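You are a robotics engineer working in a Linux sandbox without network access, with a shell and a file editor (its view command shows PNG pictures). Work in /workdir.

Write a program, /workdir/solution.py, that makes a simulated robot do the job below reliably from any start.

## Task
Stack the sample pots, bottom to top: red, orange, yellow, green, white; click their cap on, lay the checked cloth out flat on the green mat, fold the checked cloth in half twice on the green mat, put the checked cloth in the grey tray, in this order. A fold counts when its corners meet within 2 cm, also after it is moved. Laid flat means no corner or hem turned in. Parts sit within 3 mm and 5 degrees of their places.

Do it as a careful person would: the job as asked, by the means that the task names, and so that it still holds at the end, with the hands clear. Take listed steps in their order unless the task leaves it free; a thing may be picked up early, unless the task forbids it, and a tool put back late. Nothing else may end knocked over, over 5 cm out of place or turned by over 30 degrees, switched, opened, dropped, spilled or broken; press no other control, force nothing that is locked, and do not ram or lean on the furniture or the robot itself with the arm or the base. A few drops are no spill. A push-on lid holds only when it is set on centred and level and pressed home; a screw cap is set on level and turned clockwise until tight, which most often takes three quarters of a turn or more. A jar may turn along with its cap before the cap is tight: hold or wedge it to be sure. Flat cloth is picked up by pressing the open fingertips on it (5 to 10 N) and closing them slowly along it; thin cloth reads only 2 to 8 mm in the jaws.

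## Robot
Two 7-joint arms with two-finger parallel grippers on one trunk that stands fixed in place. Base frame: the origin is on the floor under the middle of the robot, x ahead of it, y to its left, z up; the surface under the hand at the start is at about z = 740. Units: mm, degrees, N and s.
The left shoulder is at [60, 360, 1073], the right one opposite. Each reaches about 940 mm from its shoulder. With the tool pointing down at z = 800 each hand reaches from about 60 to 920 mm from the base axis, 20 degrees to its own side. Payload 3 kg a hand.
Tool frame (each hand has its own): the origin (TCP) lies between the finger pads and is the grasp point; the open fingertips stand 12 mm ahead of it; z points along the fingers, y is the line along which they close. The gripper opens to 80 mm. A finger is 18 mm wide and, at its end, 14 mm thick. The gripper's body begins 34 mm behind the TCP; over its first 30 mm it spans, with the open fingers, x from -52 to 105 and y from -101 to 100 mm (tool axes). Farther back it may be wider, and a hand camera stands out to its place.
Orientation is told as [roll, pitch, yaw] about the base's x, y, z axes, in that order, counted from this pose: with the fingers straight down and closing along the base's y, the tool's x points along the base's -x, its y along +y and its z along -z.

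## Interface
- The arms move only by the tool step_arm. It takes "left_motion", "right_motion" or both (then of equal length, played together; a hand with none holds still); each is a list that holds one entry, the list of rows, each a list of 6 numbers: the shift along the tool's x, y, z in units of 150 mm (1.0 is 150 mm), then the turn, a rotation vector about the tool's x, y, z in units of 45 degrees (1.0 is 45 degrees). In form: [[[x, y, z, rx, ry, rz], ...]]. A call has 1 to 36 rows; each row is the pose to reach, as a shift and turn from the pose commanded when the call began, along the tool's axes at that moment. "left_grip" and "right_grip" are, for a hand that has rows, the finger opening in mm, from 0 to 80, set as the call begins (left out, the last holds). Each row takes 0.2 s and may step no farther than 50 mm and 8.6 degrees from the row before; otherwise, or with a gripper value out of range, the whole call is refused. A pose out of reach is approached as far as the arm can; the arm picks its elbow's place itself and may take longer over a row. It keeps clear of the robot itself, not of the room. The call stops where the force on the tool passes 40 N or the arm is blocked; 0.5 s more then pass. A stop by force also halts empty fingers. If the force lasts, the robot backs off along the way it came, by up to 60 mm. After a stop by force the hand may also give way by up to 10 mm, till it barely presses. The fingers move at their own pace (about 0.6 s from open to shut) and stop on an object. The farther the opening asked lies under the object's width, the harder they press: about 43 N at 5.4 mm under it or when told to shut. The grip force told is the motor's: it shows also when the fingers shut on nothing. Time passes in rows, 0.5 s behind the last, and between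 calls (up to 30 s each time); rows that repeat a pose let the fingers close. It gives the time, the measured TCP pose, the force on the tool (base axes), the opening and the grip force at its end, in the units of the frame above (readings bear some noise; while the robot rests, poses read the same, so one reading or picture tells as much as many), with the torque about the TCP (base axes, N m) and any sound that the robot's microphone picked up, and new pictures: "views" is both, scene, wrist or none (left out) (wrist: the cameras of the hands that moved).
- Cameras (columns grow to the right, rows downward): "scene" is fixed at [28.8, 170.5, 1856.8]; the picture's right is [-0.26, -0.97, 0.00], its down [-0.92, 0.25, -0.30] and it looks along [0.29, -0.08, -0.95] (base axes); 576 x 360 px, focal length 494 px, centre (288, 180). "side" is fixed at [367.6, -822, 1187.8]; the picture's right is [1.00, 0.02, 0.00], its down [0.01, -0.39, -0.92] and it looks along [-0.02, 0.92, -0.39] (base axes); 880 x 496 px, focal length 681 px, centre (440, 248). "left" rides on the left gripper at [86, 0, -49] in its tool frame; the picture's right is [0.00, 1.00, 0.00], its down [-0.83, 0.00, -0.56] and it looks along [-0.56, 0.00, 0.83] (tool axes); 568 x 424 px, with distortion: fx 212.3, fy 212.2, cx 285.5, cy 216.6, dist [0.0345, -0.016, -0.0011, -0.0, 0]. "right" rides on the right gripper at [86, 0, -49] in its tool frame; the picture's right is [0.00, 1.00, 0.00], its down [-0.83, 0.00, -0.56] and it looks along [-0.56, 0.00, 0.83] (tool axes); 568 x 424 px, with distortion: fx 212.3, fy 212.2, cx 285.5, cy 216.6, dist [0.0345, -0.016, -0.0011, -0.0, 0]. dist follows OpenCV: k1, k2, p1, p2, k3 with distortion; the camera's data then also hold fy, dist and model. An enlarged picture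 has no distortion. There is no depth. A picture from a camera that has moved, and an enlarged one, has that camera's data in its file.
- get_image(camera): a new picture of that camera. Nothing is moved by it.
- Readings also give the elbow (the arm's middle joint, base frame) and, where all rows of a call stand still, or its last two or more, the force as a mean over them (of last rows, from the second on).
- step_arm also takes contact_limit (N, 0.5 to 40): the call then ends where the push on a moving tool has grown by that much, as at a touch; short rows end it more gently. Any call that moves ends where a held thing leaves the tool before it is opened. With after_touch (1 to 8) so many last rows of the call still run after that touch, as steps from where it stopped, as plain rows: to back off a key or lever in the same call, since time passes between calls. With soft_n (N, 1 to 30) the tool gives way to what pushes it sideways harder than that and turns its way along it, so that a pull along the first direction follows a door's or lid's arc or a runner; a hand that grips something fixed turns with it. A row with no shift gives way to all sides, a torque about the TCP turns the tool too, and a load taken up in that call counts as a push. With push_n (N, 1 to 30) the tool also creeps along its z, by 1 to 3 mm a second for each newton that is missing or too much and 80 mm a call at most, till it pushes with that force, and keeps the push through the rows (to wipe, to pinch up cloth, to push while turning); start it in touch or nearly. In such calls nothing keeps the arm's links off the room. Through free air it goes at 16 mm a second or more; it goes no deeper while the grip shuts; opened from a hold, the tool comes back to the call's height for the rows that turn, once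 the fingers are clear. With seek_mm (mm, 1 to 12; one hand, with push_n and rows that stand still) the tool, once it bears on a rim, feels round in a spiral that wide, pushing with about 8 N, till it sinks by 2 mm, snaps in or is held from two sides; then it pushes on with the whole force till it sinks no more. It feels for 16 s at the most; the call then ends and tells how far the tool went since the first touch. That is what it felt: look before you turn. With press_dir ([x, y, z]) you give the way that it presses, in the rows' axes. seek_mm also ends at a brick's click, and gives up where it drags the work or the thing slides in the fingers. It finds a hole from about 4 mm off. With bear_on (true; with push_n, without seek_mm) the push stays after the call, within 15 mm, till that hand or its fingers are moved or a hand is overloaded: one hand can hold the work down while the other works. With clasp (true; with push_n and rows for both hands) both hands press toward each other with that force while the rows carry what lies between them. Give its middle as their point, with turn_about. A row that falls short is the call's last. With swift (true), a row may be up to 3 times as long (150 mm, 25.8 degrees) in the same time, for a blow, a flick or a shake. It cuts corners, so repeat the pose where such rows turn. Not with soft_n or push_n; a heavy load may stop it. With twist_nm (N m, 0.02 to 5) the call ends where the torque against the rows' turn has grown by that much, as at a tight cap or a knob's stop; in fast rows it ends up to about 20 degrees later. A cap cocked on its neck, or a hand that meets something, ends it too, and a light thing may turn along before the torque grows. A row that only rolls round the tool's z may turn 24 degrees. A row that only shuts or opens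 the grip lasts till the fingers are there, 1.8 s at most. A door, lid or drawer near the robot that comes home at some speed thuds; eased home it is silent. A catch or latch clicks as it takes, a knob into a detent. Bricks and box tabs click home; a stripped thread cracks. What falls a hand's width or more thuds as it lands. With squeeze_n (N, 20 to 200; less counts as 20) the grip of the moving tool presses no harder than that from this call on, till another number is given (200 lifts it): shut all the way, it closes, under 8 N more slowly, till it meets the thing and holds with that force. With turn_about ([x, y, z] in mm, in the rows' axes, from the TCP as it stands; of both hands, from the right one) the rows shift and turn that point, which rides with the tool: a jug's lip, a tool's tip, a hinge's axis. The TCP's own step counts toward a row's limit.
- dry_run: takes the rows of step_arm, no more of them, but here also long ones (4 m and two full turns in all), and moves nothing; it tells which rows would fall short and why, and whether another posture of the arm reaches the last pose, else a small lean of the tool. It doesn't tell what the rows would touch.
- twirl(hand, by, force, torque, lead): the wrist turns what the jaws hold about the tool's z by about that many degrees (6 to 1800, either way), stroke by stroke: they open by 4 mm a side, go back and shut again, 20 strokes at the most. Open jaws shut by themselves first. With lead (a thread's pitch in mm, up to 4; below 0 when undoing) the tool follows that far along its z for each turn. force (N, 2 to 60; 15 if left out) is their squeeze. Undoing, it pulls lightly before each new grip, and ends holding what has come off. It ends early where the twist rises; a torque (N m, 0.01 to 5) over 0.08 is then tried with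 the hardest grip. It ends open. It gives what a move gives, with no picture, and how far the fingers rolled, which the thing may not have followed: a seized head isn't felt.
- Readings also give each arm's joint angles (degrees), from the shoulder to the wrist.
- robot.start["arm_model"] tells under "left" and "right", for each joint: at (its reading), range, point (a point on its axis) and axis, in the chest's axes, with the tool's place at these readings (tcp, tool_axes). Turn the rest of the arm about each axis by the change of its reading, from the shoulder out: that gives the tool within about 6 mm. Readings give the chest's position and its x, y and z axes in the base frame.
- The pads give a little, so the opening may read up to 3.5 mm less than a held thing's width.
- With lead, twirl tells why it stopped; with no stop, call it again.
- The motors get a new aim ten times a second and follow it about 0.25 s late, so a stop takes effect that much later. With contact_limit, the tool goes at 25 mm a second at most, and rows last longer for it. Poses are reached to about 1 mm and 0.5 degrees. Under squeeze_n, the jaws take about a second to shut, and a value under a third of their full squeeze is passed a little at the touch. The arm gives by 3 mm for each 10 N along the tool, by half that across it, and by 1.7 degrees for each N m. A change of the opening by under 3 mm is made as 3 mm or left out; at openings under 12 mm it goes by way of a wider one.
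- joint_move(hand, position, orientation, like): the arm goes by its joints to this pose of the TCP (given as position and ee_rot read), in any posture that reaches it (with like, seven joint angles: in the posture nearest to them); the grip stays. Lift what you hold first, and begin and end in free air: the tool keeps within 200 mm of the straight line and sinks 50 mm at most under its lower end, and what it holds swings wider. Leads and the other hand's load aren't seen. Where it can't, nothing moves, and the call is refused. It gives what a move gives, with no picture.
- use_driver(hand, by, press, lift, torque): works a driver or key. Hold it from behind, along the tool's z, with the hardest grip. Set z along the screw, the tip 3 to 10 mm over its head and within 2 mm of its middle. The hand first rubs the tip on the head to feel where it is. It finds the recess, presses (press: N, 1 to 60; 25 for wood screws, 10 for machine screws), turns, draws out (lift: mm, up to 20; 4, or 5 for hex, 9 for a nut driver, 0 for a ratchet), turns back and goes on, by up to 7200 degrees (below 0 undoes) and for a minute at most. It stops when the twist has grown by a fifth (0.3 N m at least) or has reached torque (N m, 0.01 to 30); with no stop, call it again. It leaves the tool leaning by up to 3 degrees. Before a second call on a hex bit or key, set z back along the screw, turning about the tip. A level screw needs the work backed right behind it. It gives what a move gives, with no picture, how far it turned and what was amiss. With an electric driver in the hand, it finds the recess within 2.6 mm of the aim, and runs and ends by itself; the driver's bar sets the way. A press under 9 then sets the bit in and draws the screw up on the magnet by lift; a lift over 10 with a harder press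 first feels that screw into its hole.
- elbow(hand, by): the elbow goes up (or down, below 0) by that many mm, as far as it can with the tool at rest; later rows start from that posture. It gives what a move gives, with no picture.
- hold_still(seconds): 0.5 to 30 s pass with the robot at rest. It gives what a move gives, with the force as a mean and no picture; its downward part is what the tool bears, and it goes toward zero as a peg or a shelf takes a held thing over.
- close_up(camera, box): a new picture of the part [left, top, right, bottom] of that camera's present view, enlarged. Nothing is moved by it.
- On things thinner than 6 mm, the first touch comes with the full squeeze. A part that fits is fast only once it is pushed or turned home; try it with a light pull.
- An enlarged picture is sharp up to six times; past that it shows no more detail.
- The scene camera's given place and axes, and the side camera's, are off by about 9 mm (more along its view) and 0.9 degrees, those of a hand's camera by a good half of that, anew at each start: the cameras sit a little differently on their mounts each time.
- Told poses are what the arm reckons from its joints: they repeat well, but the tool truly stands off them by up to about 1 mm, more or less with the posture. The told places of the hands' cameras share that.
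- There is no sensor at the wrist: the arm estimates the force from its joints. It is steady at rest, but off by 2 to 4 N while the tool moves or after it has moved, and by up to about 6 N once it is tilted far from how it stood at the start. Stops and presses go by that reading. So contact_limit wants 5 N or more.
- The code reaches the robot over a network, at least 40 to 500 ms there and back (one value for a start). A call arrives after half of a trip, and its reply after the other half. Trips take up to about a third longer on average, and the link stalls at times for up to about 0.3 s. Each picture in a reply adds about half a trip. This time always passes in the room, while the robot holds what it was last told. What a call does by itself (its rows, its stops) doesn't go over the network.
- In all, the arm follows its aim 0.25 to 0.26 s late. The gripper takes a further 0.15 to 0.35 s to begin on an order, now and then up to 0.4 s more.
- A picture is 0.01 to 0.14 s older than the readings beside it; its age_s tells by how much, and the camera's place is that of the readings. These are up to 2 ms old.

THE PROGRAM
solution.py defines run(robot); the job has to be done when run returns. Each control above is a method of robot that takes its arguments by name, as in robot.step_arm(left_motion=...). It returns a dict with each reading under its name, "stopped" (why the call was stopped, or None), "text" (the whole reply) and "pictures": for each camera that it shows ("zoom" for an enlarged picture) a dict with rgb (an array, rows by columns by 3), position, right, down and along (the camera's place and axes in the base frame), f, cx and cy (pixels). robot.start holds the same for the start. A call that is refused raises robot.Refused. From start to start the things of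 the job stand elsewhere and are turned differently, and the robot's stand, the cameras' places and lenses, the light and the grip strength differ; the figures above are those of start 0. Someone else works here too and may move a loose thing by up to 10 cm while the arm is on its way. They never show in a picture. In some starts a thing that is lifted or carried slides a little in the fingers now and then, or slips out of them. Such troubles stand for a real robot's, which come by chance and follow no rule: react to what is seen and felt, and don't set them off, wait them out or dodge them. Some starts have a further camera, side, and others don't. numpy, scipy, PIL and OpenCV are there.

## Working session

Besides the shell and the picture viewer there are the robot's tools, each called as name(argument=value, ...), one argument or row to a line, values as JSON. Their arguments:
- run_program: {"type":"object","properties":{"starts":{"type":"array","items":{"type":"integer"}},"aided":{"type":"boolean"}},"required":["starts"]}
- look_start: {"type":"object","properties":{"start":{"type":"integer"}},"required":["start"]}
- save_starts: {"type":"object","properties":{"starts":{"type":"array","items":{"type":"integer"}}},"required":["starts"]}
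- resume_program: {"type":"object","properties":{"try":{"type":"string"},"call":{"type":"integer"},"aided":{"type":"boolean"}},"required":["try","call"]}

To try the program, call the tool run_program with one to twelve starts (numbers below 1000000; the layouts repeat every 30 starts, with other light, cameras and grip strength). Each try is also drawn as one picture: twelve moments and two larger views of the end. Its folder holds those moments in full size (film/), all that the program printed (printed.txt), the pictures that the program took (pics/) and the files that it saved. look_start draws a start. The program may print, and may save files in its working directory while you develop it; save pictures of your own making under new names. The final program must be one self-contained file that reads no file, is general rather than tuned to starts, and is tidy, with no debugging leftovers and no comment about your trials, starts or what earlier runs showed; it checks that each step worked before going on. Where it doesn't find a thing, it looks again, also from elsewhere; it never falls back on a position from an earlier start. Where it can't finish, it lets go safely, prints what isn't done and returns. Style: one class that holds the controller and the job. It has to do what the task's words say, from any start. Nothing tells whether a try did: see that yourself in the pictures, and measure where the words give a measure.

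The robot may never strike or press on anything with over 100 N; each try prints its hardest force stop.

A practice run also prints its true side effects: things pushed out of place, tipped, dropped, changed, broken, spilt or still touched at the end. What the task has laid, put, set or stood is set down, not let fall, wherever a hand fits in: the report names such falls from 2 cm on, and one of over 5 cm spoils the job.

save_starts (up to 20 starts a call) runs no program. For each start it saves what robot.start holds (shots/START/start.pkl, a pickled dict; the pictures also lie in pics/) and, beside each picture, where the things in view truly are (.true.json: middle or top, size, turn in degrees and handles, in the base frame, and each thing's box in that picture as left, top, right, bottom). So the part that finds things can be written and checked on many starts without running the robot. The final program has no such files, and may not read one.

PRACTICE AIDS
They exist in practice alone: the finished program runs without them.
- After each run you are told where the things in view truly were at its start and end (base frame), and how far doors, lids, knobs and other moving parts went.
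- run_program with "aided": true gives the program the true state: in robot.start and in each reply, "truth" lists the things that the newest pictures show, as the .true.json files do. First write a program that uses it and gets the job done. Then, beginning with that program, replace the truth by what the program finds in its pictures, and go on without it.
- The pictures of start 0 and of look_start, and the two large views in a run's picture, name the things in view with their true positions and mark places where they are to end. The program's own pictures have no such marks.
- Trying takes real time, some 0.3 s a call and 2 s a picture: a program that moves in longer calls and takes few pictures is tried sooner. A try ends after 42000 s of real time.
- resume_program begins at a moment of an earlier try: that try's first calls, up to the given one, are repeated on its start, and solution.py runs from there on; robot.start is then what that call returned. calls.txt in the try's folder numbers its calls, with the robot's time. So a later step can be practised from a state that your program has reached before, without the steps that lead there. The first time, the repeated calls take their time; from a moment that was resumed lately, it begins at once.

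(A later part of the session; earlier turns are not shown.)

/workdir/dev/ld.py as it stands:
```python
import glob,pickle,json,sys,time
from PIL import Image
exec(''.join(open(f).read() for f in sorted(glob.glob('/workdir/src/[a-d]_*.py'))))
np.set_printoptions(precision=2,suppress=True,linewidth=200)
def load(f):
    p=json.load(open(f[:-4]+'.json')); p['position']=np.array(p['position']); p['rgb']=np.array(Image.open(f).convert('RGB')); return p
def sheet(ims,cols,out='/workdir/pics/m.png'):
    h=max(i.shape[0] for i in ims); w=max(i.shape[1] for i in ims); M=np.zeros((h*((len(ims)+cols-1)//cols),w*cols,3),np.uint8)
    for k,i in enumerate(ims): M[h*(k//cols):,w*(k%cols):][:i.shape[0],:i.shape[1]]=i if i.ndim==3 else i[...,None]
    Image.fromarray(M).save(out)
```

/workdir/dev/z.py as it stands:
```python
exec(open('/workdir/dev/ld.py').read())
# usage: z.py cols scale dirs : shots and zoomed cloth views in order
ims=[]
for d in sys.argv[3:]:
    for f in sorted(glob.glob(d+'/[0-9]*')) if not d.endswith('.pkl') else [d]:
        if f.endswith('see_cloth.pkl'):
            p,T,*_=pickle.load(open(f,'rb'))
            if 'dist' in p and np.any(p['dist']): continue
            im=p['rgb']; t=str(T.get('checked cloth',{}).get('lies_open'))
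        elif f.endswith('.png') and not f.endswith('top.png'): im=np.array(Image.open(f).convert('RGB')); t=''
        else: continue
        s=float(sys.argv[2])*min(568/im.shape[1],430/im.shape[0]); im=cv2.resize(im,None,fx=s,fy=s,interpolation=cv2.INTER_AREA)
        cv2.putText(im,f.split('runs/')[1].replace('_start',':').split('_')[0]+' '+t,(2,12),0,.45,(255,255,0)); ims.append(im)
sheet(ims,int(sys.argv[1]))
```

```bash
cd /workdir; grep -E 'REL|SETB|^cloth|intray|DONE|REDO' runs/059_start77/log.txt; python3 dev/z.py 3 0.7 runs/059_start77
```

```text
cloth 0.272 [217 211 181 185] 1.001 [5, 3, 3] [[486, 174, 752], [482, 168, 751], [481, 179, 741], [484, 177, 753]] 0.26 top761 d[3, 7, 9, 12, 13, 14]
cloth 0.294 [211 250 174 271] 0.828 [39, 27, 21] [[318, 177, 752], [314, 171, 751], [314, 182, 741], [317, 180, 753]] 0.26 top761 d[3, 7, 9, 12, 12, 14]
cloth 0.108 [218  99 133 116] 0.789 [19, 11, 9] [[612, 399, 741], [619, 366, 741], [592, 331, 742], [636, 332, 747]] 0.18 top797 d[33, 38, 44, 44, 70, 71]
cloth 0.253 [301 288 163 167] 0.753 [45, 41, 27] [[462, 175, 741], [482, 175, 741], [511, 94, 741], [508, 166, 752]] 0.19 top793 d[20, 29, 48, 72, 86, 94]
cloth 0.259 [178 200 336 216] 0.717 [67, 39, 30] [[632, 233, 741], [605, 206, 741], [418, 228, 742], [467, 168, 744]] 0.22 top795 d[38, 77, 143, 177, 188, 214]
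SETBACK stopped in row 16 (right hand): the held thing left the tool; the commanded pose is now the measured one
```

View /workdir/pics/m.png

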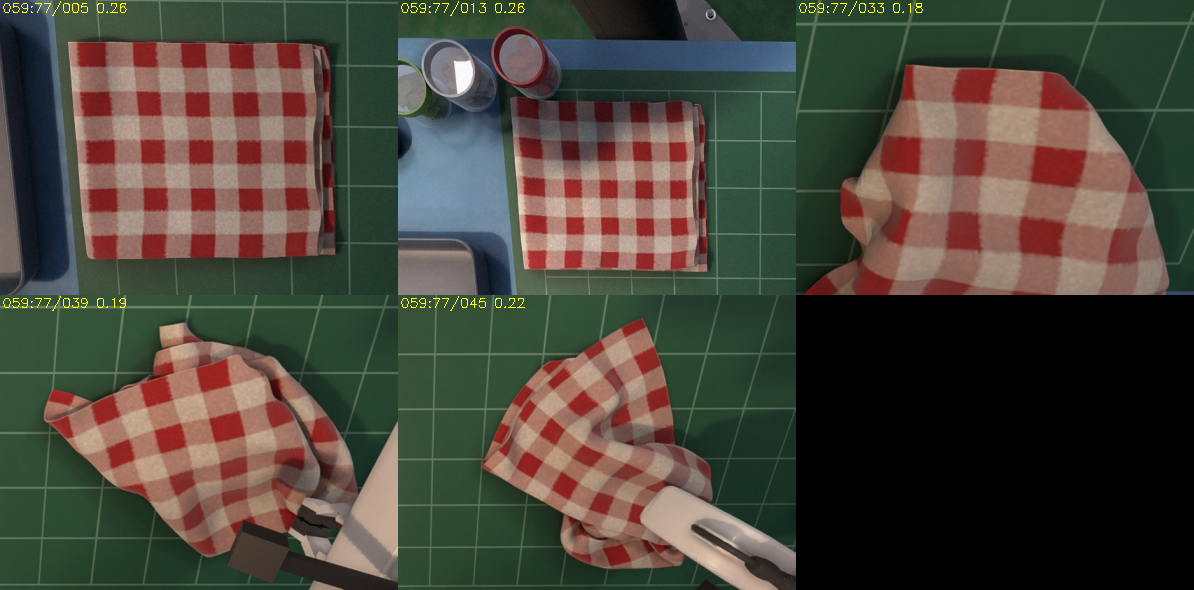

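```bash
cd /workdir && ls -la src dev && wc -l src/*.py && cat src/a_head.py src/b_cam.py
```

```text
dev:
total 204
drwxr-xr-x 2 agent agent 4096 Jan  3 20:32 .
drwxr-xr-x 9 agent agent 4096 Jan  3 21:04 ..
-rwxr-xr-x 1 agent agent   96 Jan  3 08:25 L
-rw-r--r-- 1 agent agent 3027 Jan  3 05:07 base0.py
-rw-r--r-- 1 agent agent 5074 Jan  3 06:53 cl0.py
-rw-r--r-- 1 agent agent 1147 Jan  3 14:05 cz.py
-rw-r--r-- 1 agent agent 5222 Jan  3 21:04 dbg.py
-rw-r--r-- 1 agent agent 1367 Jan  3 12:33 ev.py
-rw-r--r-- 1 agent agent  339 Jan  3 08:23 ev.sh
-rw-r--r-- 1 agent agent 1325 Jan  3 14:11 fl.py
-rw-r--r-- 1 agent agent  235 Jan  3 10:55 h0.txt
-rw-r--r-- 1 agent agent  283 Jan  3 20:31 h61.txt
-rw-r--r-- 1 agent agent  284 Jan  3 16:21 h62.txt
-rw-r--r-- 1 agent agent  286 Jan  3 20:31 h77.txt
-rw-r--r-- 1 agent agent  233 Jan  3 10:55 h8.txt
-rw-r--r-- 1 agent agent  173 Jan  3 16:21 hd.sh
-rw-r--r-- 1 agent agent  148 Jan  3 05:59 last.sh
-rw-r--r-- 1 agent agent  673 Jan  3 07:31 ld.py
-rw-r--r-- 1 agent agent  350 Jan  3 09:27 lg.sh
-rw-r--r-- 1 agent agent  169 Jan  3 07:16 mk.sh
-rw-r--r-- 1 agent agent  635 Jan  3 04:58 mont.py
-rw-r--r-- 1 agent agent  934 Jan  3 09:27 pin.py
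-rw-r--r-- 1 agent agent 2865 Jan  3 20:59 put.py
-rw-r--r-- 1 agent agent   71 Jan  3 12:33 r_all.py
-rw-r--r-- 1 agent agent  105 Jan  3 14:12 r_cloth.py
-rw-r--r-- 1 agent agent 1522 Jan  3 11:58 r_h.py
-rw-r--r-- 1 agent agent 1479 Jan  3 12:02 r_p.py
-rw-r--r-- 1 agent agent  286 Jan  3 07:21 r_pots.py
-rw-r--r-- 1 agent agent 1371 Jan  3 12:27 r_q.py
-rw-r--r-- 1 agent agent  183 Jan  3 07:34 r_spread.py
-rw-r--r-- 1 agent agent  142 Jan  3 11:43 r_t.py
-rw-r--r-- 1 agent agent  892 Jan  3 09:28 res.py
-rw-r--r-- 1 agent agent  643 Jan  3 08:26 rows.py
-rw-r--r-- 1 agent agent  263 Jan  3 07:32 sub.py
-rw-r--r-- 1 agent agent  341 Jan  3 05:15 t1.py
-rw-r--r-- 1 agent agent 1697 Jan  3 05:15 t2.py
-rw-r--r-- 1 agent agent 1890 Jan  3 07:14 t3.py
-rw-r--r-- 1 agent agent  925 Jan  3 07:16 t4.py
-rw-r--r-- 1 agent agent 1132 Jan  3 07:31 t5.py
-rw-r--r-- 1 agent agent  437 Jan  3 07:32 t6.py
-rw-r--r-- 1 agent agent 1200 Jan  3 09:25 t7.py
-rw-r--r-- 1 agent agent  244 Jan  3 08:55 t8.py
-rw-r--r-- 1 agent agent  598 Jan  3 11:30 t9.py
-rw-r--r-- 1 agent agent  880 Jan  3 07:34 tops.py
-rw-r--r-- 1 agent agent  999 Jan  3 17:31 trial.py
-rw-r--r-- 1 agent agent 1020 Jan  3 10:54 tv.py
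-rw-r--r-- 1 agent agent 3346 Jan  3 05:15 v0.py
-rw-r--r-- 1 agent agent  263 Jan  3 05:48 which.py
-rw-r--r-- 1 agent agent  857 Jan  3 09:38 z.py

src:
total 80
drwxr-xr-x 2 agent agent  4096 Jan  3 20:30 .
drwxr-xr-x 9 agent agent  4096 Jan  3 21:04 ..
-rw-r--r-- 1 agent agent  4401 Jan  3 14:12 a_head.py
-rw-r--r-- 1 agent agent  8100 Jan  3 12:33 b_cam.py
-rw-r--r-- 1 agent agent  3201 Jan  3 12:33 c_pots.py
-rw-r--r-- 1 agent agent  6831 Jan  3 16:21 d_cloth.py
-rw-r--r-- 1 agent agent  6727 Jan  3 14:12 e_core.py
-rw-r--r-- 1 agent agent  7248 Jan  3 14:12 f_pots.py
-rw-r--r-- 1 agent agent 15658 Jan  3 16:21 g_spread.py
-rw-r--r-- 1 agent agent  6802 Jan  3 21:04 h_fold.py
-rw-r--r-- 1 agent agent    39 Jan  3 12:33 z_run.py
  114 src/a_head.py
  175 src/b_cam.py
   62 src/c_pots.py
  135 src/d_cloth.py
  137 src/e_core.py
  138 src/f_pots.py
  286 src/g_spread.py
  146 src/h_fold.py
    4 src/z_run.py
 1197 total
"""Stacks and caps the sample pots, then spreads the checked cloth, folds it twice and puts it in the tray.

Everything is found with the hand cameras, whose mounts are first calibrated on the grid of the mat.
Lengths are in mm, angles in degrees, and places in the base frame.
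"""
from itertools import permutations

import cv2
import numpy as np
from scipy import ndimage, optimize
from scipy.spatial import cKDTree
from scipy.spatial.transform import Rotation

HANDS = ("left", "right")
SIDE = {"left": 1, "right": -1}
X, Y, Z = np.eye(3)
SHOULDER = {hand: 60 * X + 360 * SIDE[hand] * Y for hand in HANDS}
WRIST = 207.0           # how far the wrist is behind the TCP
SWIFT = 148.0           # the length of a row in a fling
FINGER_LINE = 0.24      # the fingers hide what lies lower than this in a hand picture (tangent of the angle)

TABLE = 740.0
MAT = np.array([440.0, 570.0])
MAT_GRID = 50.0
TRAY = np.array([229.0, 259.0])
TRAY_RIM, TRAY_FLOOR = 30.0, 4.0

# The parts of the stack from the bottom up, with their looks as looks_of tells them.
PARTS = {"red": (1.0, 0.0, 0), "orange": (0.45, -0.5, 0), "yellow": (0.1, -0.75, 0), "green": (-0.15, -0.75, 0),
         "white": (0.08, -0.1, 0), "cap": (0.0, 0.0, 1)}
POT_RADIUS, POT_HEIGHT, CAP_HEIGHT, NESTING = 26.0, 40.0, 17.0, 6.0

LONG, SHORT, CHECK_PERIOD = 412.0, 352.0, 40.0
# The least and the greatest length and width that the cloth shows when it is roughly spread, and after each good fold.
SPREAD = (388, 328), (436, 376)
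FOLDED = ((398, 338), (428, 368)), ((395, 170), (440, 189)), ((200, 170), (223, 193))
BITE = 30.0             # how much of a corner the jaws take
GAP = 8.0               # how far outside an edge the outer finger comes down for a pinch
PAT = 4.5               # the height at which the fingertips flatten cloth without bearing on the mat
# How the hands take the cloth: the yaw that each prefers, counted from the straight way out of its shoulder, and its pitch.
CASTING = {"left": (69, 25), "right": (-69, 15)}
LAYING = {"left": (69, 15), "right": (40, 0)}
UPRIGHT = {"left": (0, 0), "right": (-40, 0)}
# The way of a hand that casts hanging cloth out behind it: along the mat and above it, in lengths of the cloth.
CAST = ((0.59, 0.93), (0.41, 0.92), (0.22, 0.92), (0.04, 0.92), (0.22, 0.83), (1.0, 0.02))
STEPS = 90              # how often the cloth is looked at and handled before the job is given up


class Setback(Exception):
    """A step did not work, but may be tried again."""


class GiveUp(Exception):
    """The job cannot be finished."""


# Geometry

def at(point, height):
    return np.array([point[0], point[1], height], float)


def unit(vector):
    return vector / np.linalg.norm(vector)


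def apart(first, second):
    """The distance between points, seen from above."""
    return np.linalg.norm((first - second)[..., :2], axis=-1)


def heading(angle):
    return np.cos(np.radians(angle)) * X + np.sin(np.radians(angle)) * Y


def bearing(vector):
    return np.degrees(np.arctan2(vector[1], vector[0]))


def nearest_turn(angle, wanted, period):
    return wanted + (angle - wanted + period / 2) % period - period / 2


def turn(rotation_vector):
    return Rotation.from_rotvec(rotation_vector, degrees=True).as_matrix()


def turn_between(first, second):
    return Rotation.from_matrix(first.T @ second).as_rotvec(degrees=True)


def tool(yaw=0.0, pitch=0.0, roll=0.0):
    """The tool's axes; a positive pitch leans the hand so that its camera rises."""
    return Rotation.from_euler("xyz", [roll, pitch, yaw], degrees=True).as_matrix() @ np.diag([-1.0, 1.0, -1.0])


def pointed(axes, towards, angle):
    """These axes, leaned so that the fingers point a little towards a level direction."""
    return turn(np.cross(-Z, towards) * angle) @ axes


def jaws_along(hand, point, direction, hold):
    """The axes within a hand's range at which its jaws close best along a level direction, and how far they are off."""
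    straight, (preferred, pitch) = bearing(point - SHOULDER[hand]), hold[hand]
    yaw = nearest_turn(bearing(direction) + 90, straight + preferred, 180)
    skew = np.clip(yaw, straight - 120, straight + 120) - yaw
    return tool(yaw + skew, pitch), skew


def tcp_over(point, axes):
    """Where the TCP is when the lowest edges of the fingertips are at this point."""
    return point - 12 * axes[:, 2] + 9 * axes[:, 0] * np.clip(10 * axes[2, 0], -1, 1)


# Pictures

def axes_of(picture):
    return np.array([picture["right"], picture["down"], picture["along"]], float).T


def lens_of(picture):
    matrix = np.array([[picture["f"], 0, picture["cx"] - 0.5],
                       [0, picture.get("fy", picture["f"]), picture["cy"] - 0.5],
                       [0, 0, 1.0]])
    return matrix, np.asarray(picture.get("dist", np.zeros(5)), float)


def remounted(picture, mount):
    """The picture with its camera shifted and turned by the six numbers of a mount's error."""
    axes = axes_of(picture)
    right, down, along = (axes @ turn(mount[3:])).T
    return dict(picture, position=picture["position"] + axes @ mount[:3], right=right, down=down, along=along)


def project(picture, points):
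    """The pixels of these points, and which of them are in free view."""
    local = (np.asarray(points, float) - picture["position"]) @ axes_of(picture)
    depth = np.maximum(local[..., 2], 1.0)
    x, y = local[..., 0] / depth, local[..., 1] / depth
    matrix, (k1, k2, p1, p2, k3) = lens_of(picture)
    r2 = np.minimum(x * x + y * y, 3.0)
    radial = 1 + r2 * (k1 + r2 * (k2 + r2 * k3))
    u = matrix[0, 0] * (x * radial + 2 * p1 * x * y + p2 * (r2 + 2 * x * x)) + matrix[0, 2]
    v = matrix[1, 1] * (y * radial + 2 * p2 * x * y + p1 * (r2 + 2 * y * y)) + matrix[1, 2]
    rows, cols = picture["rgb"].shape[:2]
    seen = (local[..., 2] > 1) & (u >= 0) & (u <= cols - 1) & (v >= 0) & (v <= rows - 1) & (y < FINGER_LINE)
    return np.stack([u, v], -1), seen


def colours_at(picture, points):
    """The colours that the picture shows at a two-dimensional array of points, and which are in free view."""
    pixels, seen = project(picture, points)
    return cv2.remap(picture["rgb"], pixels.astype(np.float32), None, cv2.INTER_LINEAR,
                     borderMode=cv2.BORDER_REPLICATE), seen


def local_rays(picture, pixels):
    flat = cv2.undistortPoints(np.asarray(pixels, float).reshape(-1, 1, 2), *lens_of(picture))[:, 0]
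    return np.c_[flat, np.ones(len(flat))]


def on_plane(picture, rays, height):
    ways = rays @ axes_of(picture).T
    return (picture["position"] + ways * ((height - picture["position"][2]) / np.minimum(ways[:, 2:], -1e-3)))[:, :2]


def level_grid(middle, reach, cell=1.0):
    """Points on a level plane round a middle; rows run along x and columns along y."""
    x, y = np.meshgrid(*(np.arange(-r, r + cell / 2, cell) for r in reach), indexing="ij")
    return middle + x[..., None] * X + y[..., None] * Y


def tints(rgb, blur=1.0):
    """How red and how blue each pixel is against its green, whatever its brightness."""
    light = np.log(cv2.GaussianBlur(rgb.astype(np.float32), (0, 0), blur) + 6)
    return light[..., 0] - light[..., 1], light[..., 2] - light[..., 1]


def disc(radius):
    return cv2.getStructuringElement(cv2.MORPH_ELLIPSE, (2 * radius + 1,) * 2)


def peak(values):
    return np.unravel_index(np.argmax(values), values.shape)


def correlate(values, pattern):
    return cv2.filter2D(values.astype(np.float32), -1, pattern.astype(np.float32), borderType=cv2.BORDER_CONSTANT)


def edge_field(rgb, blur, faint):
    """Edge strength from 0 to 1 at each pixel, as a complex number whose angle is twice that of the edge's normal."""
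    light = cv2.GaussianBlur(np.log(rgb.astype(np.float32) + 12), (0, 0), blur)
    light -= 0.5 * light.mean(2, keepdims=True)
    slope = np.gradient(light, axis=1) + 1j * np.gradient(light, axis=0)
    return (slope ** 2).sum(2) / ((np.abs(slope) ** 2).sum(2) + faint ** 2)


def match_edges(field, outline):
    """For each place, the share of an outline, given like an edge field, that is found there."""
    return (correlate(field.real, outline.real) + correlate(field.imag, outline.imag)) / np.abs(outline).sum()


# Mat and tray

def mat_coloured(rgb):
    red, blue = tints(rgb, 2.0)
    return (red < -0.12) & (blue < -0.06)


def outside(points, middle, angle, size):
    """How far points lie outside a level rectangle, seen from above; negative within it."""
    return (np.abs((points - middle) @ turn(angle * Z))[..., :2] - size / 2).max(-1)


def find_mat(picture):
    """The middle of the green rectangle that has no green round about, or None."""
    grid = level_grid(at(picture["position"], TABLE), MAT, 3)
    rgb, seen = colours_at(picture, grid)
    distance = outside(level_grid(0 * Z, (360, 360), 3), 0 * Z, 0, MAT)
    pattern = -distance * np.exp(-(distance / 16) ** 2)
    match = correlate(np.where(mat_coloured(rgb), 1, -1) * seen, pattern) / np.abs(pattern).sum()
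    return grid[peak(match)] if match.max() > 0.5 else None


def find_tray(picture, middle):
    """The middle, turn and size of the rectangle of edges that is the tray's rim, or None."""
    grid = level_grid(middle + TRAY_RIM * Z, (270, 290), 2)
    rgb, seen = colours_at(picture, grid)
    field = edge_field(rgb, 0.7, 0.03) * seen
    best, clearest = None, 0.52
    for angle in range(-30, 31):
        distance = outside(level_grid(0 * Z, (180, 180), 2), 0 * Z, angle, TRAY)
        normal = np.gradient(distance, axis=1) + 1j * np.gradient(distance, axis=0)
        match = match_edges(field, np.exp(2j * np.angle(normal) - (distance / 2) ** 2))
        if match.max() > clearest:
            best, clearest = (grid[peak(match)], angle, TRAY), match.max()
    return best


def grid_lines(picture, mat):
    """Rays to points on the thin pale lines of the mat, and the base axis that each line runs across."""
    grey = np.log(picture["rgb"].astype(np.float32).sum(2) + 20)
    d = {order: ndimage.gaussian_filter(grey, 1.3, order=order) for order in ((0, 1), (1, 0), (0, 2), (2, 0), (1, 1))}
    angle = 0.5 * np.arctan2(-2 * d[1, 1], d[2, 0] - d[0, 2])
    nx, ny = np.cos(angle), np.sin(angle)
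    curve = d[0, 2] * nx * nx + 2 * d[1, 1] * nx * ny + d[2, 0] * ny * ny
    shift = -(d[0, 1] * nx + d[1, 0] * ny) / np.minimum(curve, -1e-6)
    inside = cv2.erode(mat_coloured(picture["rgb"]).astype(np.uint8), disc(4)) > 0
    v, u = np.nonzero(inside & (curve < -0.022) & (np.abs(shift) < 0.55))
    if not len(v):
        return np.zeros((0, 3)), np.zeros(0, int)
    normals = np.c_[nx[v, u], ny[v, u]]
    pixels = np.c_[u, v] + normals * shift[v, u][:, None]
    rays = local_rays(picture, pixels)
    places = on_plane(picture, rays, TABLE)
    ways = np.abs(on_plane(picture, local_rays(picture, pixels + normals[:, ::-1] * [1, -1]), TABLE) - places)
    steep = np.linalg.norm(places - picture["position"][:2], axis=1) < 1.3 * (picture["position"][2] - TABLE)
    on_mat = (np.abs(places - mat[:2]) < MAT / 2 - 15).all(1)
    good = np.nonzero(on_mat & steep & (ways.min(1) < 0.2 * ways.max(1)))[0]
    good = good[::max(1, len(good) // 500)]
    return rays[good], ways[good].argmin(1)


def fit_mounts(views, mat):
    """The mount errors that bring the grid lines of all (hand, picture) views together, and the worst misfit."""
    lines = [(HANDS.index(hand), picture, *grid_lines(picture, mat)) for hand, picture in views]
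    if min(len(rays) for _, _, rays, _ in lines) < 60:
        return None, np.inf

    def misfits(values):
        pitch = MAT_GRID + values[15]
        for index, picture, rays, across in lines:
            places = on_plane(remounted(picture, values[6 * index:6 * index + 6]), rays, TABLE + values[16])
            places = (places - mat[:2]) @ turn(values[14] * Z)[:2, :2] - values[12:14]
            yield (places[np.arange(len(across)), across] + pitch / 2) % pitch - pitch / 2

    def residuals(values):
        return np.concatenate([*misfits(values), values[:12] * np.tile([0.1, 0.1, 0.1, 1, 1, 1], 2)])

    values = np.zeros(17)
    phases = np.exp(2j * np.pi * residuals(values)[:-12] / MAT_GRID)
    across = np.concatenate([line[3] for line in lines])
    values[12:14] = [np.angle(phases[across == axis].sum()) * MAT_GRID / (2 * np.pi) for axis in (0, 1)]
    for scale in (5, 0.7):
        values = optimize.least_squares(residuals, values, loss="cauchy", f_scale=scale).x
    return dict(zip(HANDS, values[:12].reshape(2, 6))), max(np.median(np.abs(m)) for m in misfits(values))
```

```bash
cd /workdir && cat src/c_pots.py src/d_cloth.py
```

```text
# Pots and cap

def looks_of(picture, top):
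    """How red and how blue the rim round a top is, and 1 if its middle is black, else 0."""
    round_it = np.array([heading(angle) for angle in range(0, 360, 6)])
    middle, rim, beside = np.log(colours_at(picture, top + np.array([12, 24.3, 34])[:, None, None] * round_it)[0] + 6.0)
    red, _, blue = np.median(rim - rim[:, [1]], axis=0)
    return np.array([red, blue, np.median(middle.max(1)) < np.percentile(beside[:, 1], 70) - 0.15])


def find_rims(picture, middle, reach):
    """The round tops of a pot's size on the level of the middle, the clearest first."""
    grid = level_grid(middle, np.add(reach, POT_RADIUS + 4))
    rgb, seen = colours_at(picture, grid)
    offset = np.arange(-30, 31)[None, :] + 1j * np.arange(-30, 31)[:, None]
    ring = np.exp(2j * np.angle(offset) - (np.abs(offset) - POT_RADIUS) ** 2)
    match = match_edges(edge_field(rgb, 0.8, 0.03) * seen, ring)
    peaks = (match > 0.62) & (match == ndimage.maximum_filter(match, 61))
    return list(grid[peaks][np.argsort(-match[peaks])])


def find_parts(picture, middle, reach):
    """The top and the looks of each pot, and of the cap, that stands on the level of the middle."""
    for height in (POT_HEIGHT, CAP_HEIGHT):
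        for top in find_rims(picture, middle + height * Z, reach):
            looks = looks_of(picture, top)
            if looks[2] == (height == CAP_HEIGHT):
                yield top, looks


def name_parts(parts, names):
    """Gives these names to the parts whose looks suit them best when all are taken together."""
    if not parts:
        return {}
    misfit = np.array([[np.linalg.norm(looks - PARTS[name]) for _, looks in parts] for name in names])
    return {names[row]: parts[col][0] for row, col in zip(*optimize.linear_sum_assignment(np.minimum(misfit, 0.5) ** 2))
            if misfit[row, col] < 0.5}


def fit_rim(picture, name, top, reach):
    """The shift of a top, within this reach, at which the visible edges of its rim fit the picture best."""
    out = np.array([heading(angle) for angle in range(0, 360, 8)])
    facing = (out @ (picture["position"] - top) > POT_RADIUS)[:, None]
    if name == "cap":
        points = POT_RADIUS * out - np.where(facing, 11, 3) * Z
    else:
        points = np.r_[POT_RADIUS * out - 8 * facing * Z, 22.5 * out - 6 * ~facing * Z]
    points = top + np.stack([points, points + 0.01 * np.cross(Z, points)])
    field = edge_field(picture["rgb"], 1.2, 0.02)
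    scale = picture["f"] / np.linalg.norm(picture["position"] - top)
    best, spans = np.zeros(3), np.array(reach, float)
    for _ in range(6):
        smooth = ndimage.gaussian_filter(field, max(1.0, scale * spans[0] / 8))
        steps = np.meshgrid(*(np.linspace(-span, span, 7) if span else [0] for span in spans))
        tries = best + np.stack(steps, -1).reshape(-1, 3)
        pixels = project(picture, points[:, None] + tries[:, None])[0]
        found = ndimage.map_coordinates(smooth, [pixels[0, ..., 1], pixels[0, ..., 0]], order=1)
        clearness = -(found * np.exp(-2j * np.angle((pixels[1] - pixels[0]) @ [1, 1j]))).real.mean(1)
        best, spans = tries[clearness.argmax()], spans / 2
    return best


# The cloth, as the points of the table that it covers, one to the square mm

def cloth_coloured(rgb):
    red, blue = tints(rgb)
    return (red > -0.06) & (blue > -0.6)


def find_cloth(picture, mat):
    """The largest patch of cloth colour that has red checks all over, or None."""
    grid = level_grid(mat + 2 * Z, (330, 400))
    rgb, seen = colours_at(picture, grid)
    coloured = cloth_coloured(rgb) & seen
    checked = cv2.dilate((coloured & (tints(rgb)[0] > 0.6)).astype(np.uint8), disc(30))
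    patches = ndimage.label(cv2.morphologyEx(checked * coloured, cv2.MORPH_OPEN, disc(2)))[0]
    sizes = np.bincount(patches.ravel(), minlength=2)[1:]
    return grid[ndimage.binary_fill_holes(patches == 1 + sizes.argmax())] if sizes.max() > 8000 else None


def dyed_part(picture, cloth):
    """The cloth without its white checks, which can't be told from a grey ground."""
    grid = level_grid(np.round(cloth.mean(0)), (260, 260))
    red = tints(colours_at(picture, grid)[0], 1.5)[0]
    within = cKDTree(cloth).query(grid, distance_upper_bound=1)[0] < 1
    dyed = within & (red > np.percentile(red[within], [25, 65]).mean())
    return grid[cv2.morphologyEx(dyed.astype(np.uint8), cv2.MORPH_OPEN, disc(4)) > 0]


def tip_of(cloth, direction):
    """The tip of the cloth that points farthest in this direction, and the way from it into the cloth."""
    tip = cloth[np.argmax(cloth @ direction)]
    return tip, unit(cloth[np.linalg.norm(cloth - tip, axis=1) < 40].mean(0) - tip)


def clean_corners(picture, cloth):
    """The cloth's tips as (point, inward, score); a corner that lies open, with checks square to its hems, scores 1."""
    steps = np.arange(3, 59, 2.0)
    along, across = np.meshgrid(steps, steps)
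    waves = [wave(2 * np.pi * way.ravel() / CHECK_PERIOD) for way in (along, across) for wave in (np.sin, np.cos)]
    checks = np.linalg.qr(np.transpose(waves - np.mean(waves, axis=1, keepdims=True)))[0]
    found = []
    for direction in range(0, 360, 15):
        tip, inward = tip_of(cloth, heading(direction))
        quarters = np.sum(np.linalg.norm(cloth - tip, axis=1) < 50) / (np.pi / 4 * 50 ** 2)
        for angle in bearing(inward) + np.arange(-8, 9, 4):
            square = tip + along[..., None] * heading(angle - 45) + across[..., None] * heading(angle + 45)
            red = tints(colours_at(picture, square)[0])[0].ravel()
            fit = np.sum((red @ checks) ** 2) / (red.var() * len(red) + 1e-6)
            found.append((tip, heading(angle), fit - 0.5 * abs(quarters - 1.08)))
    found.sort(key=lambda corner: -corner[2])
    return [corner for index, corner in enumerate(found)
            if all(np.linalg.norm(corner[0] - other[0]) > 30 for other in found[:index])]


def hem_line(cloth, outward):
    """The straight line along the cloth's outermost stretches on this side, as a normal and its product with them."""
    along = np.cross(Z, outward)
    slots = np.round(cloth @ along / 10).astype(int)
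    labels = np.unique(slots)
    labels = labels[len(labels) // 10:len(labels) - len(labels) // 10]
    places, reaches = 10.0 * labels, ndimage.maximum(cloth @ outward, slots - slots.min(), labels - slots.min())
    weights = np.ones(len(places))
    for _ in range(6):
        slope, offset = np.polyfit(places, reaches, 1, w=weights)
        weights = 1 / (1 + np.maximum(slope * places + offset - reaches, 0))
    return (outward - slope * along)[:2], offset


def corners_of(cloth):
    """Where the sides of cloth that lies about square to the table meet, by the signs of x and y from its middle."""
    angle = nearest_turn(cv2.minAreaRect(cloth[:, :2].astype(np.float32))[2], 0, 90)
    ends = {x: hem_line(cloth, x * heading(angle)) for x in (1, -1)}
    sides = {y: hem_line(cloth, y * heading(angle + 90)) for y in (1, -1)}
    return {(x, y): at(np.linalg.lstsq(*zip(ends[x], sides[y]), rcond=None)[0], TABLE) for x in ends for y in sides}


def lie_of(cloth):
    """The middle of the cloth's outline, and its turn."""
    corners = corners_of(cloth)
    return np.mean([*corners.values()], axis=0), bearing(sum(y * corner for (_, y), corner in corners.items())) - 90


def sides_of(cloth):
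    """The lengths of the far and the left side, and those of the near and the right side."""
    corners = corners_of(cloth)
    return np.array([[apart(corners[s, 1], corners[s, -1]), apart(corners[1, s], corners[-1, s])] for s in (1, -1)])


def measures(cloth, least, most, filled=0.955):
    """Whether the cloth fills an outline that lies across the table and has sides within these limits."""
    sides = sides_of(cloth)
    return ((least < sides) & (sides < most)).all() and len(cloth) > filled * sides.mean(0).prod()


def dents_of(cloth):
    """Where a corner or hem falls short of the cloth's straight outline, as (depth, point, outward), deepest first."""
    corners = corners_of(cloth)
    rim = [(corner, unit(x * X + y * Y)) for (x, y), corner in corners.items()]
    for sign in (1, -1):
        rim += [(point, sign * X) for point in np.linspace(corners[sign, -1], corners[sign, 1], 28)[2:-2]]
        rim += [(point, sign * Y) for point in np.linspace(corners[-1, sign], corners[1, sign], 24)[2:-2]]
    depths = cKDTree(cloth[:, :2]).query([point[:2] for point, _ in rim])[0]
    dents = []
    for index in np.argsort(-depths):
        if all(apart(rim[index][0], point) > 45 for _, point, _ in dents):
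            dents.append((depths[index], *rim[index]))
    return dents


def lies_flat(cloth):
    return measures(cloth, *FOLDED[0]) and len(cloth) > 0.975 * LONG * SHORT and dents_of(cloth)[0][0] < 11.5


def hem_corners(middle, outward, length=LONG):
    """The (point, outward) corners of a hem that runs across the table, for both hands."""
    along = np.cross(Z, outward) * np.sign(outward[0])
    return {hand: (middle + SIDE[hand] * length / 2 * along, unit(outward + SIDE[hand] * along)) for hand in HANDS}


def far_tips(cloth):
    """The (point, inward) far corners of cloth that lies about square to the table, for both hands."""
    ways = {hand: heading(lie_of(cloth)[1] + 45 * SIDE[hand]) for hand in HANDS}
    return {hand: (cloth[cloth @ way > (cloth @ way).max() - 5].mean(0), -way) for hand, way in ways.items()}


def far_long_hem(corners):
    """The (point, inward) corners of a long hem that lies open on the cloth's far side, for both hands, or None."""
    for left, right in permutations([corner for corner in corners if corner[2] > 0.45], 2):
        hem = left[0] - right[0]
        square = bearing(hem) + 90
        skews = nearest_turn(np.array([bearing(left[1]) - 45, bearing(right[1]) + 45]) - square, 0, 360)
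        if SHORT + 20 < np.linalg.norm(hem) < LONG + 15 and abs(square - 180) < 25 and np.abs(skews).max() < 32:
            return {"left": left[:2], "right": right[:2]}
    return None
```

```bash
cd /workdir && cat src/e_core.py src/f_pots.py
```

```text
class Job:
    """The controller of both arms and the job that it does."""

    def __init__(self, robot):
        self.robot = robot
        self.state = robot.start
        self.aim = {hand: self.pose(hand) for hand in HANDS}
        self.mount = {hand: np.zeros(6) for hand in HANDS}
        self.mat = self.tray = None
        self.heard = ""
        self.stack = []
        self.corners = []
        self.misses = []
        self.flings = self.lays = self.smoothings = self.folds = 0

    # Moving

    def pose(self, hand):
        roll, pitch, yaw = self.state[hand + "_ee_rot"]
        return np.array(self.state[hand + "_position"], float), tool(yaw, pitch, roll)

    def place(self, hand):
        return self.pose(hand)[0]

    def opening(self, hand):
        return self.state[hand + "_opening"]

    def rows_through(self, ways, step):
        """Evenly spaced poses that take each hand through its waypoints, all hands in step."""
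        rows = {hand: [self.aim[hand]] for hand in ways}
        for goals in zip(*ways.values()):
            legs = {hand: (*rows[hand][-1], point - rows[hand][-1][0], turn_between(rows[hand][-1][1], axes))
                    for hand, (point, axes) in zip(ways, goals)}
            count = max(max(np.linalg.norm(shift) / step, np.linalg.norm(spin) / (24 if step == SWIFT else 8))
                        for _, _, shift, spin in legs.values())
            shares = np.linspace(0, 1, max(1, int(np.ceil(count))) + 1)[1:]
            for hand, (point, axes, shift, spin) in legs.items():
                rows[hand] += [(point + share * shift, axes @ turn(share * spin)) for share in shares]
        return {hand: poses[1:] for hand, poses in rows.items()}

    def move(self, ways, step=40.0, grip=None, rest=0, pressing=False, **options):
        """Takes hands to a (point, axes) pose or through a list of them; returns why it stopped early, or None."""
        ways = {hand: way if isinstance(way, list) else [way] for hand, way in ways.items()}
        rows = self.rows_through({hand: way + way[-1:] * rest for hand, way in ways.items()}, step)
        if grip is not None:
            options.update({hand + "_grip": float(grip) for hand in ways})
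        for first in range(0, len(next(iter(rows.values()))), 36):
            for hand in ways:
                origin, frame = self.aim[hand]
                part = rows[hand][first:first + 36]
                options[hand + "_motion"] = [[[*map(float, (point - origin) @ frame / 150),
                                               *map(float, turn_between(frame, axes) / 45)] for point, axes in part]]
                self.aim[hand] = part[-1]
            self.state = self.robot.step_arm(swift=step == SWIFT, **options)
            self.heard += self.state["text"].partition("heard")[2]
            for hand in ways:
                (point, axes), (aimed_point, aimed_axes) = self.pose(hand), self.aim[hand]
                astray = np.linalg.norm(point - aimed_point) > 2 or np.linalg.norm(turn_between(axes, aimed_axes)) > 1
                if self.state["stopped"] or (astray and not pressing):
                    self.aim[hand] = point, axes
            if self.state["stopped"]:
                break
        return self.state["stopped"]

    def travel(self, ways, **options):
        """A move that nothing should stop."""
        stopped = self.move(ways, **options)
        if stopped:
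            raise Setback(stopped)

    def shifted(self, hand, shift):
        return self.aim[hand][0] + shift, self.aim[hand][1]

    def raised(self, hand, height):
        """The pose to which a hand rises; close to its shoulder it has to lean out to do so."""
        point, axes = self.shifted(hand, Z * max(0.0, height - self.aim[hand][0][2]))
        cramped = np.clip(325 - apart(point - WRIST * axes[:, 2], SHOULDER[hand]), 0, 80)
        return point, pointed(axes, unit(at(SHOULDER[hand] - point, 0)), np.degrees(cramped / WRIST))

    def set_grip(self, hands, opening, **options):
        return self.move({hand: self.aim[hand] for hand in hands}, grip=opening, **options)

    def untwist(self, hand):
        """Brings the elbow back up if the arm has swung it aside to reach a place near its shoulder."""
        if abs(self.state[hand + "_joint angles"][2]) > 45:
            like = [bearing(self.place(hand) - SHOULDER[hand]), 0, 0, 120, 0, 60, 0]
            try:
                self.state = self.robot.joint_move(hand=hand, position=self.state[hand + "_position"],
                                                   orientation=self.state[hand + "_ee_rot"], like=[*map(float, like)])
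            except self.robot.Refused:
                return
            self.aim[hand] = self.pose(hand)

    # Looking

    def picture(self, hand, box=None):
        reply = self.robot.close_up(camera=hand, box=box) if box else self.robot.get_image(camera=hand)
        return remounted(next(iter(reply["pictures"].values())), self.mount[hand])

    def get_bearings(self):
        """Finds the mat and calibrates both hand cameras on its grid."""
        aside = at((500, -330), 1080), tool()
        for y in (300, 450, 150):
            self.travel({"left": (at((580, y), 1130), tool(0, 24)), "right": aside}, grip=80)
            overview = self.picture("left")
            self.mat = find_mat(overview)
            if self.mat is not None:
                break
        else:
            raise GiveUp("the green mat was not found")
        stations = {"left": [(120, 0, 260, tool(0, 30)), (80, 60, 160, tool(70)), (80, 0, 160, tool()),
                             (80, -30, 160, tool(-90))],
                    "right": [(-20, -220, 240, tool(40, 25)), (-50, -200, 160, tool(120)),
                              (-20, -200, 160, tool(-30))]}
        for shift in (0 * X, 30 * X + 20 * Z):
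            views = []
            for hand, poses in stations.items():
                for *offset, axes in poses:
                    self.travel({hand: (self.mat + offset + shift, axes)})
                    views.append((hand, self.picture(hand)))
                self.park(hand)
            mounts, misfit = fit_mounts(views, self.mat)
            if misfit < 0.8:
                self.mount = mounts
                refined = find_mat(remounted(overview, mounts["left"]))
                self.mat = self.mat if refined is None else refined
                return
        raise GiveUp("the hand cameras could not be calibrated")

    def berth(self, hand):
        return self.mat + ([0, 250, 310] if hand == "left" else [-20, -480, 310]), tool()

    def park(self, *hands):
        for hand in hands:
            self.travel({hand: [self.raised(hand, 880), self.berth(hand)]})
            self.untwist(hand)

    # The pots

    def survey(self, *offsets):
        """Brings the right hand's camera over one place after the other, given from the mat, and yields them."""
        for offset in offsets:
            middle = self.mat + at(offset, 0)
            self.travel({"right": [self.raised("right", 990), (middle + [60, -20, 300], tool(0, 28))]}, grip=80)
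            self.untwist("right")
            yield middle

    def locate_tray(self):
        for middle in self.survey((100, -420), (30, -380), (130, -330)):
            self.tray = find_tray(self.picture("right"), middle)
            if self.tray:
                return
        raise GiveUp("the grey tray was not found")

    def locate_parts(self, names):
        """The tops of the parts that are still loose; the first of the names has to be among them."""
        parts = []
        for middle in self.survey((-80, -400), (100, -440), (-100, -200), (-160, -470)):
            for top, looks in find_parts(self.picture("right", [130, 20, 440, 250]), middle, (200, 260)):
                known = [other for other, _ in parts] + self.stack[:1]
                if all(np.linalg.norm((top - other)[:2]) > 45 for other in known):
                    parts.append((top + TRAY_FLOOR * Z * (outside(top, *self.tray) < 0), looks))
            tops = name_parts(parts, names)
            if len(tops) == len(names):
                return tops
        raise Setback("not all loose pots were found")

    def room_round(self, points, tops):
        """How far these points are from the tray's rim and from the pots with these tops."""
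        return min([np.abs(outside(points, *self.tray) + 3).min() - 3]
                   + [np.linalg.norm((points - top)[..., :2], axis=-1).min() - POT_RADIUS for top in tops])

    def sight(self, name, top, axes):
        """Measures a top from close by, always from the same place beside it so that errors cancel.

        Returns its place on the expected level, and how much higher it seems to be.
        """
        self.travel({"right": (top - 50 * axes[:, 0] + 70 * Z, axes)})
        picture = self.picture("right", [175, 60, 395, 225])
        rims = find_rims(picture, top, (12, 12))
        if not rims or np.linalg.norm(rims[0] - top) > 12:
            raise Setback(f"the {name} part is not where it was")
        return (rims[0] + fit_rim(picture, name, rims[0], (3, 3, 0)), fit_rim(picture, name, rims[0], (4, 4, 8))[2])

    def take_part(self, name, top, axes):
        """Grips a part by its rim and lifts it clear of the others; returns where the TCP is from its top."""
        self.travel({"right": [(top + 45 * Z, axes), (top + 18 * Z, axes)]}, step=25, grip=64, squeeze_n=50)
        self.travel({"right": (top + (1.0 if name == "cap" else -8.0) * Z, axes)}, step=4, contact_limit=8)
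        hold = self.place("right") - top
        self.set_grip(["right"], 0, rest=3)
        if abs(self.opening("right") - 2 * POT_RADIUS + 1) > 3:
            raise Setback(f"the {name} part is not in the jaws")
        self.travel({"right": self.shifted("right", 52 * Z)}, step=15)
        return hold - (hold @ axes[:, 1]) * axes[:, 1]

    def lower_part(self, seat, axes):
        """Lowers the held part until it bears; returns how far above its seat the TCP then is."""
        self.travel({"right": [(at(seat, self.aim["right"][0][2]), axes), (seat + 18 * Z, axes)]}, step=20)
        aim = at(self.aim["right"][0] + seat - self.place("right"), seat[2])
        stopped = self.move({"right": [(aim + 12 * Z, axes), (aim - 8 * Z, axes)]}, step=1.5, contact_limit=6)
        if not stopped or self.opening("right") < 40:
            raise Setback("the part did not come to bear")
        return self.place("right")[2] - seat[2]

    def release_part(self):
        for _ in range(3):
            if not self.set_grip(["right"], 66, rest=2):
                break
        self.move({"right": self.shifted("right", 50 * Z)}, step=20, grip=66)

    def carry_part(self, point, axes):
        """Carries the held part level and low, and changes its height only beside the stack."""
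        here = self.aim["right"][0]
        beside = max(here, point, key=lambda end: end[0]) - 110 * X
        self.travel({"right": [(at(beside, here[2]), axes), (at(beside, point[2]), axes), (point, axes)]}, step=30)

    def click_cap(self):
        """Presses down on the cap; tells whether it was heard to snap in."""
        before = self.aim["right"]
        for force in (24, 33):
            self.move({"right": self.shifted("right", -25 * Z)}, step=1, contact_limit=force, pressing=True)
            self.move({"right": before}, step=5)
            if "snap" in self.heard or "click" in self.heard:
                return True
        return False

    def add_part(self, names):
        """Puts the first of the loose parts on the stack, which is built behind the tray, out of the cloth's way."""
        name, stack_axes = names[0], tool(-50)
        height = CAP_HEIGHT if name == "cap" else POT_HEIGHT
        others = self.locate_parts(names)
        home = others.pop(name)
        fingers = np.array([(x, y, 0) for x in (-9, 9) for y in (-50, -33, 33, 50)])
        home_axes = max((tool(yaw) for yaw in sorted(range(-75, 91, 15), key=abs)),
                        key=lambda axes: min(10, self.room_round(home + fingers @ axes.T, others.values())))
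        home = self.sight(name, home, home_axes)[0]
        if self.stack:
            goal = self.stack[-1] + (height - NESTING) * Z
        else:
            sites = [self.mat + [x, y, POT_HEIGHT] for y in (-510, -400) for x in (255, 280)]
            goal = max(sites, key=lambda site: min(55, self.room_round(site, others.values())))
        hold = self.take_part(name, home, home_axes)
        self.carry_part(goal + 45 * Z, stack_axes)
        if self.stack:
            self.stack[-1] = self.sight("topmost", self.stack[-1], stack_axes)[0]
            goal = at(self.stack[-1] + np.clip(self.stack[0] - self.stack[-1], -0.3, 0.3), goal[2])
        self.heard = ""
        short = self.lower_part(goal + hold, stack_axes)
        if short < (4.5 if name == "cap" else 2.5) or not self.stack:
            slack = 2.5 if name != "cap" else 6 * self.click_cap()
            self.release_part()
            top, rise = self.sight(name, goal, stack_axes)
            if not self.stack or (np.linalg.norm(top - goal) < slack and abs(rise) < slack + 1.5):
                self.stack.append(top)
                return
            hold = self.take_part(name, top, stack_axes)
        self.travel({"right": self.raised("right", goal[2] + 30)}, step=15)
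        rest = at(self.tray[0], TABLE + TRAY_FLOOR + height)
        self.carry_part(rest + 50 * Z, stack_axes)
        self.lower_part(rest + hold, stack_axes)
        raise Setback(f"the {name} part did not settle in its seat")

    def stack_pots(self):
        self.locate_tray()
        names = list(PARTS)
        for index in range(len(names)):
            for _ in range(10):
                try:
                    self.add_part(names[index:])
                    break
                except Setback:
                    self.release_part()
            else:
                raise GiveUp(f"the {names[index]} part could not be stacked")
```

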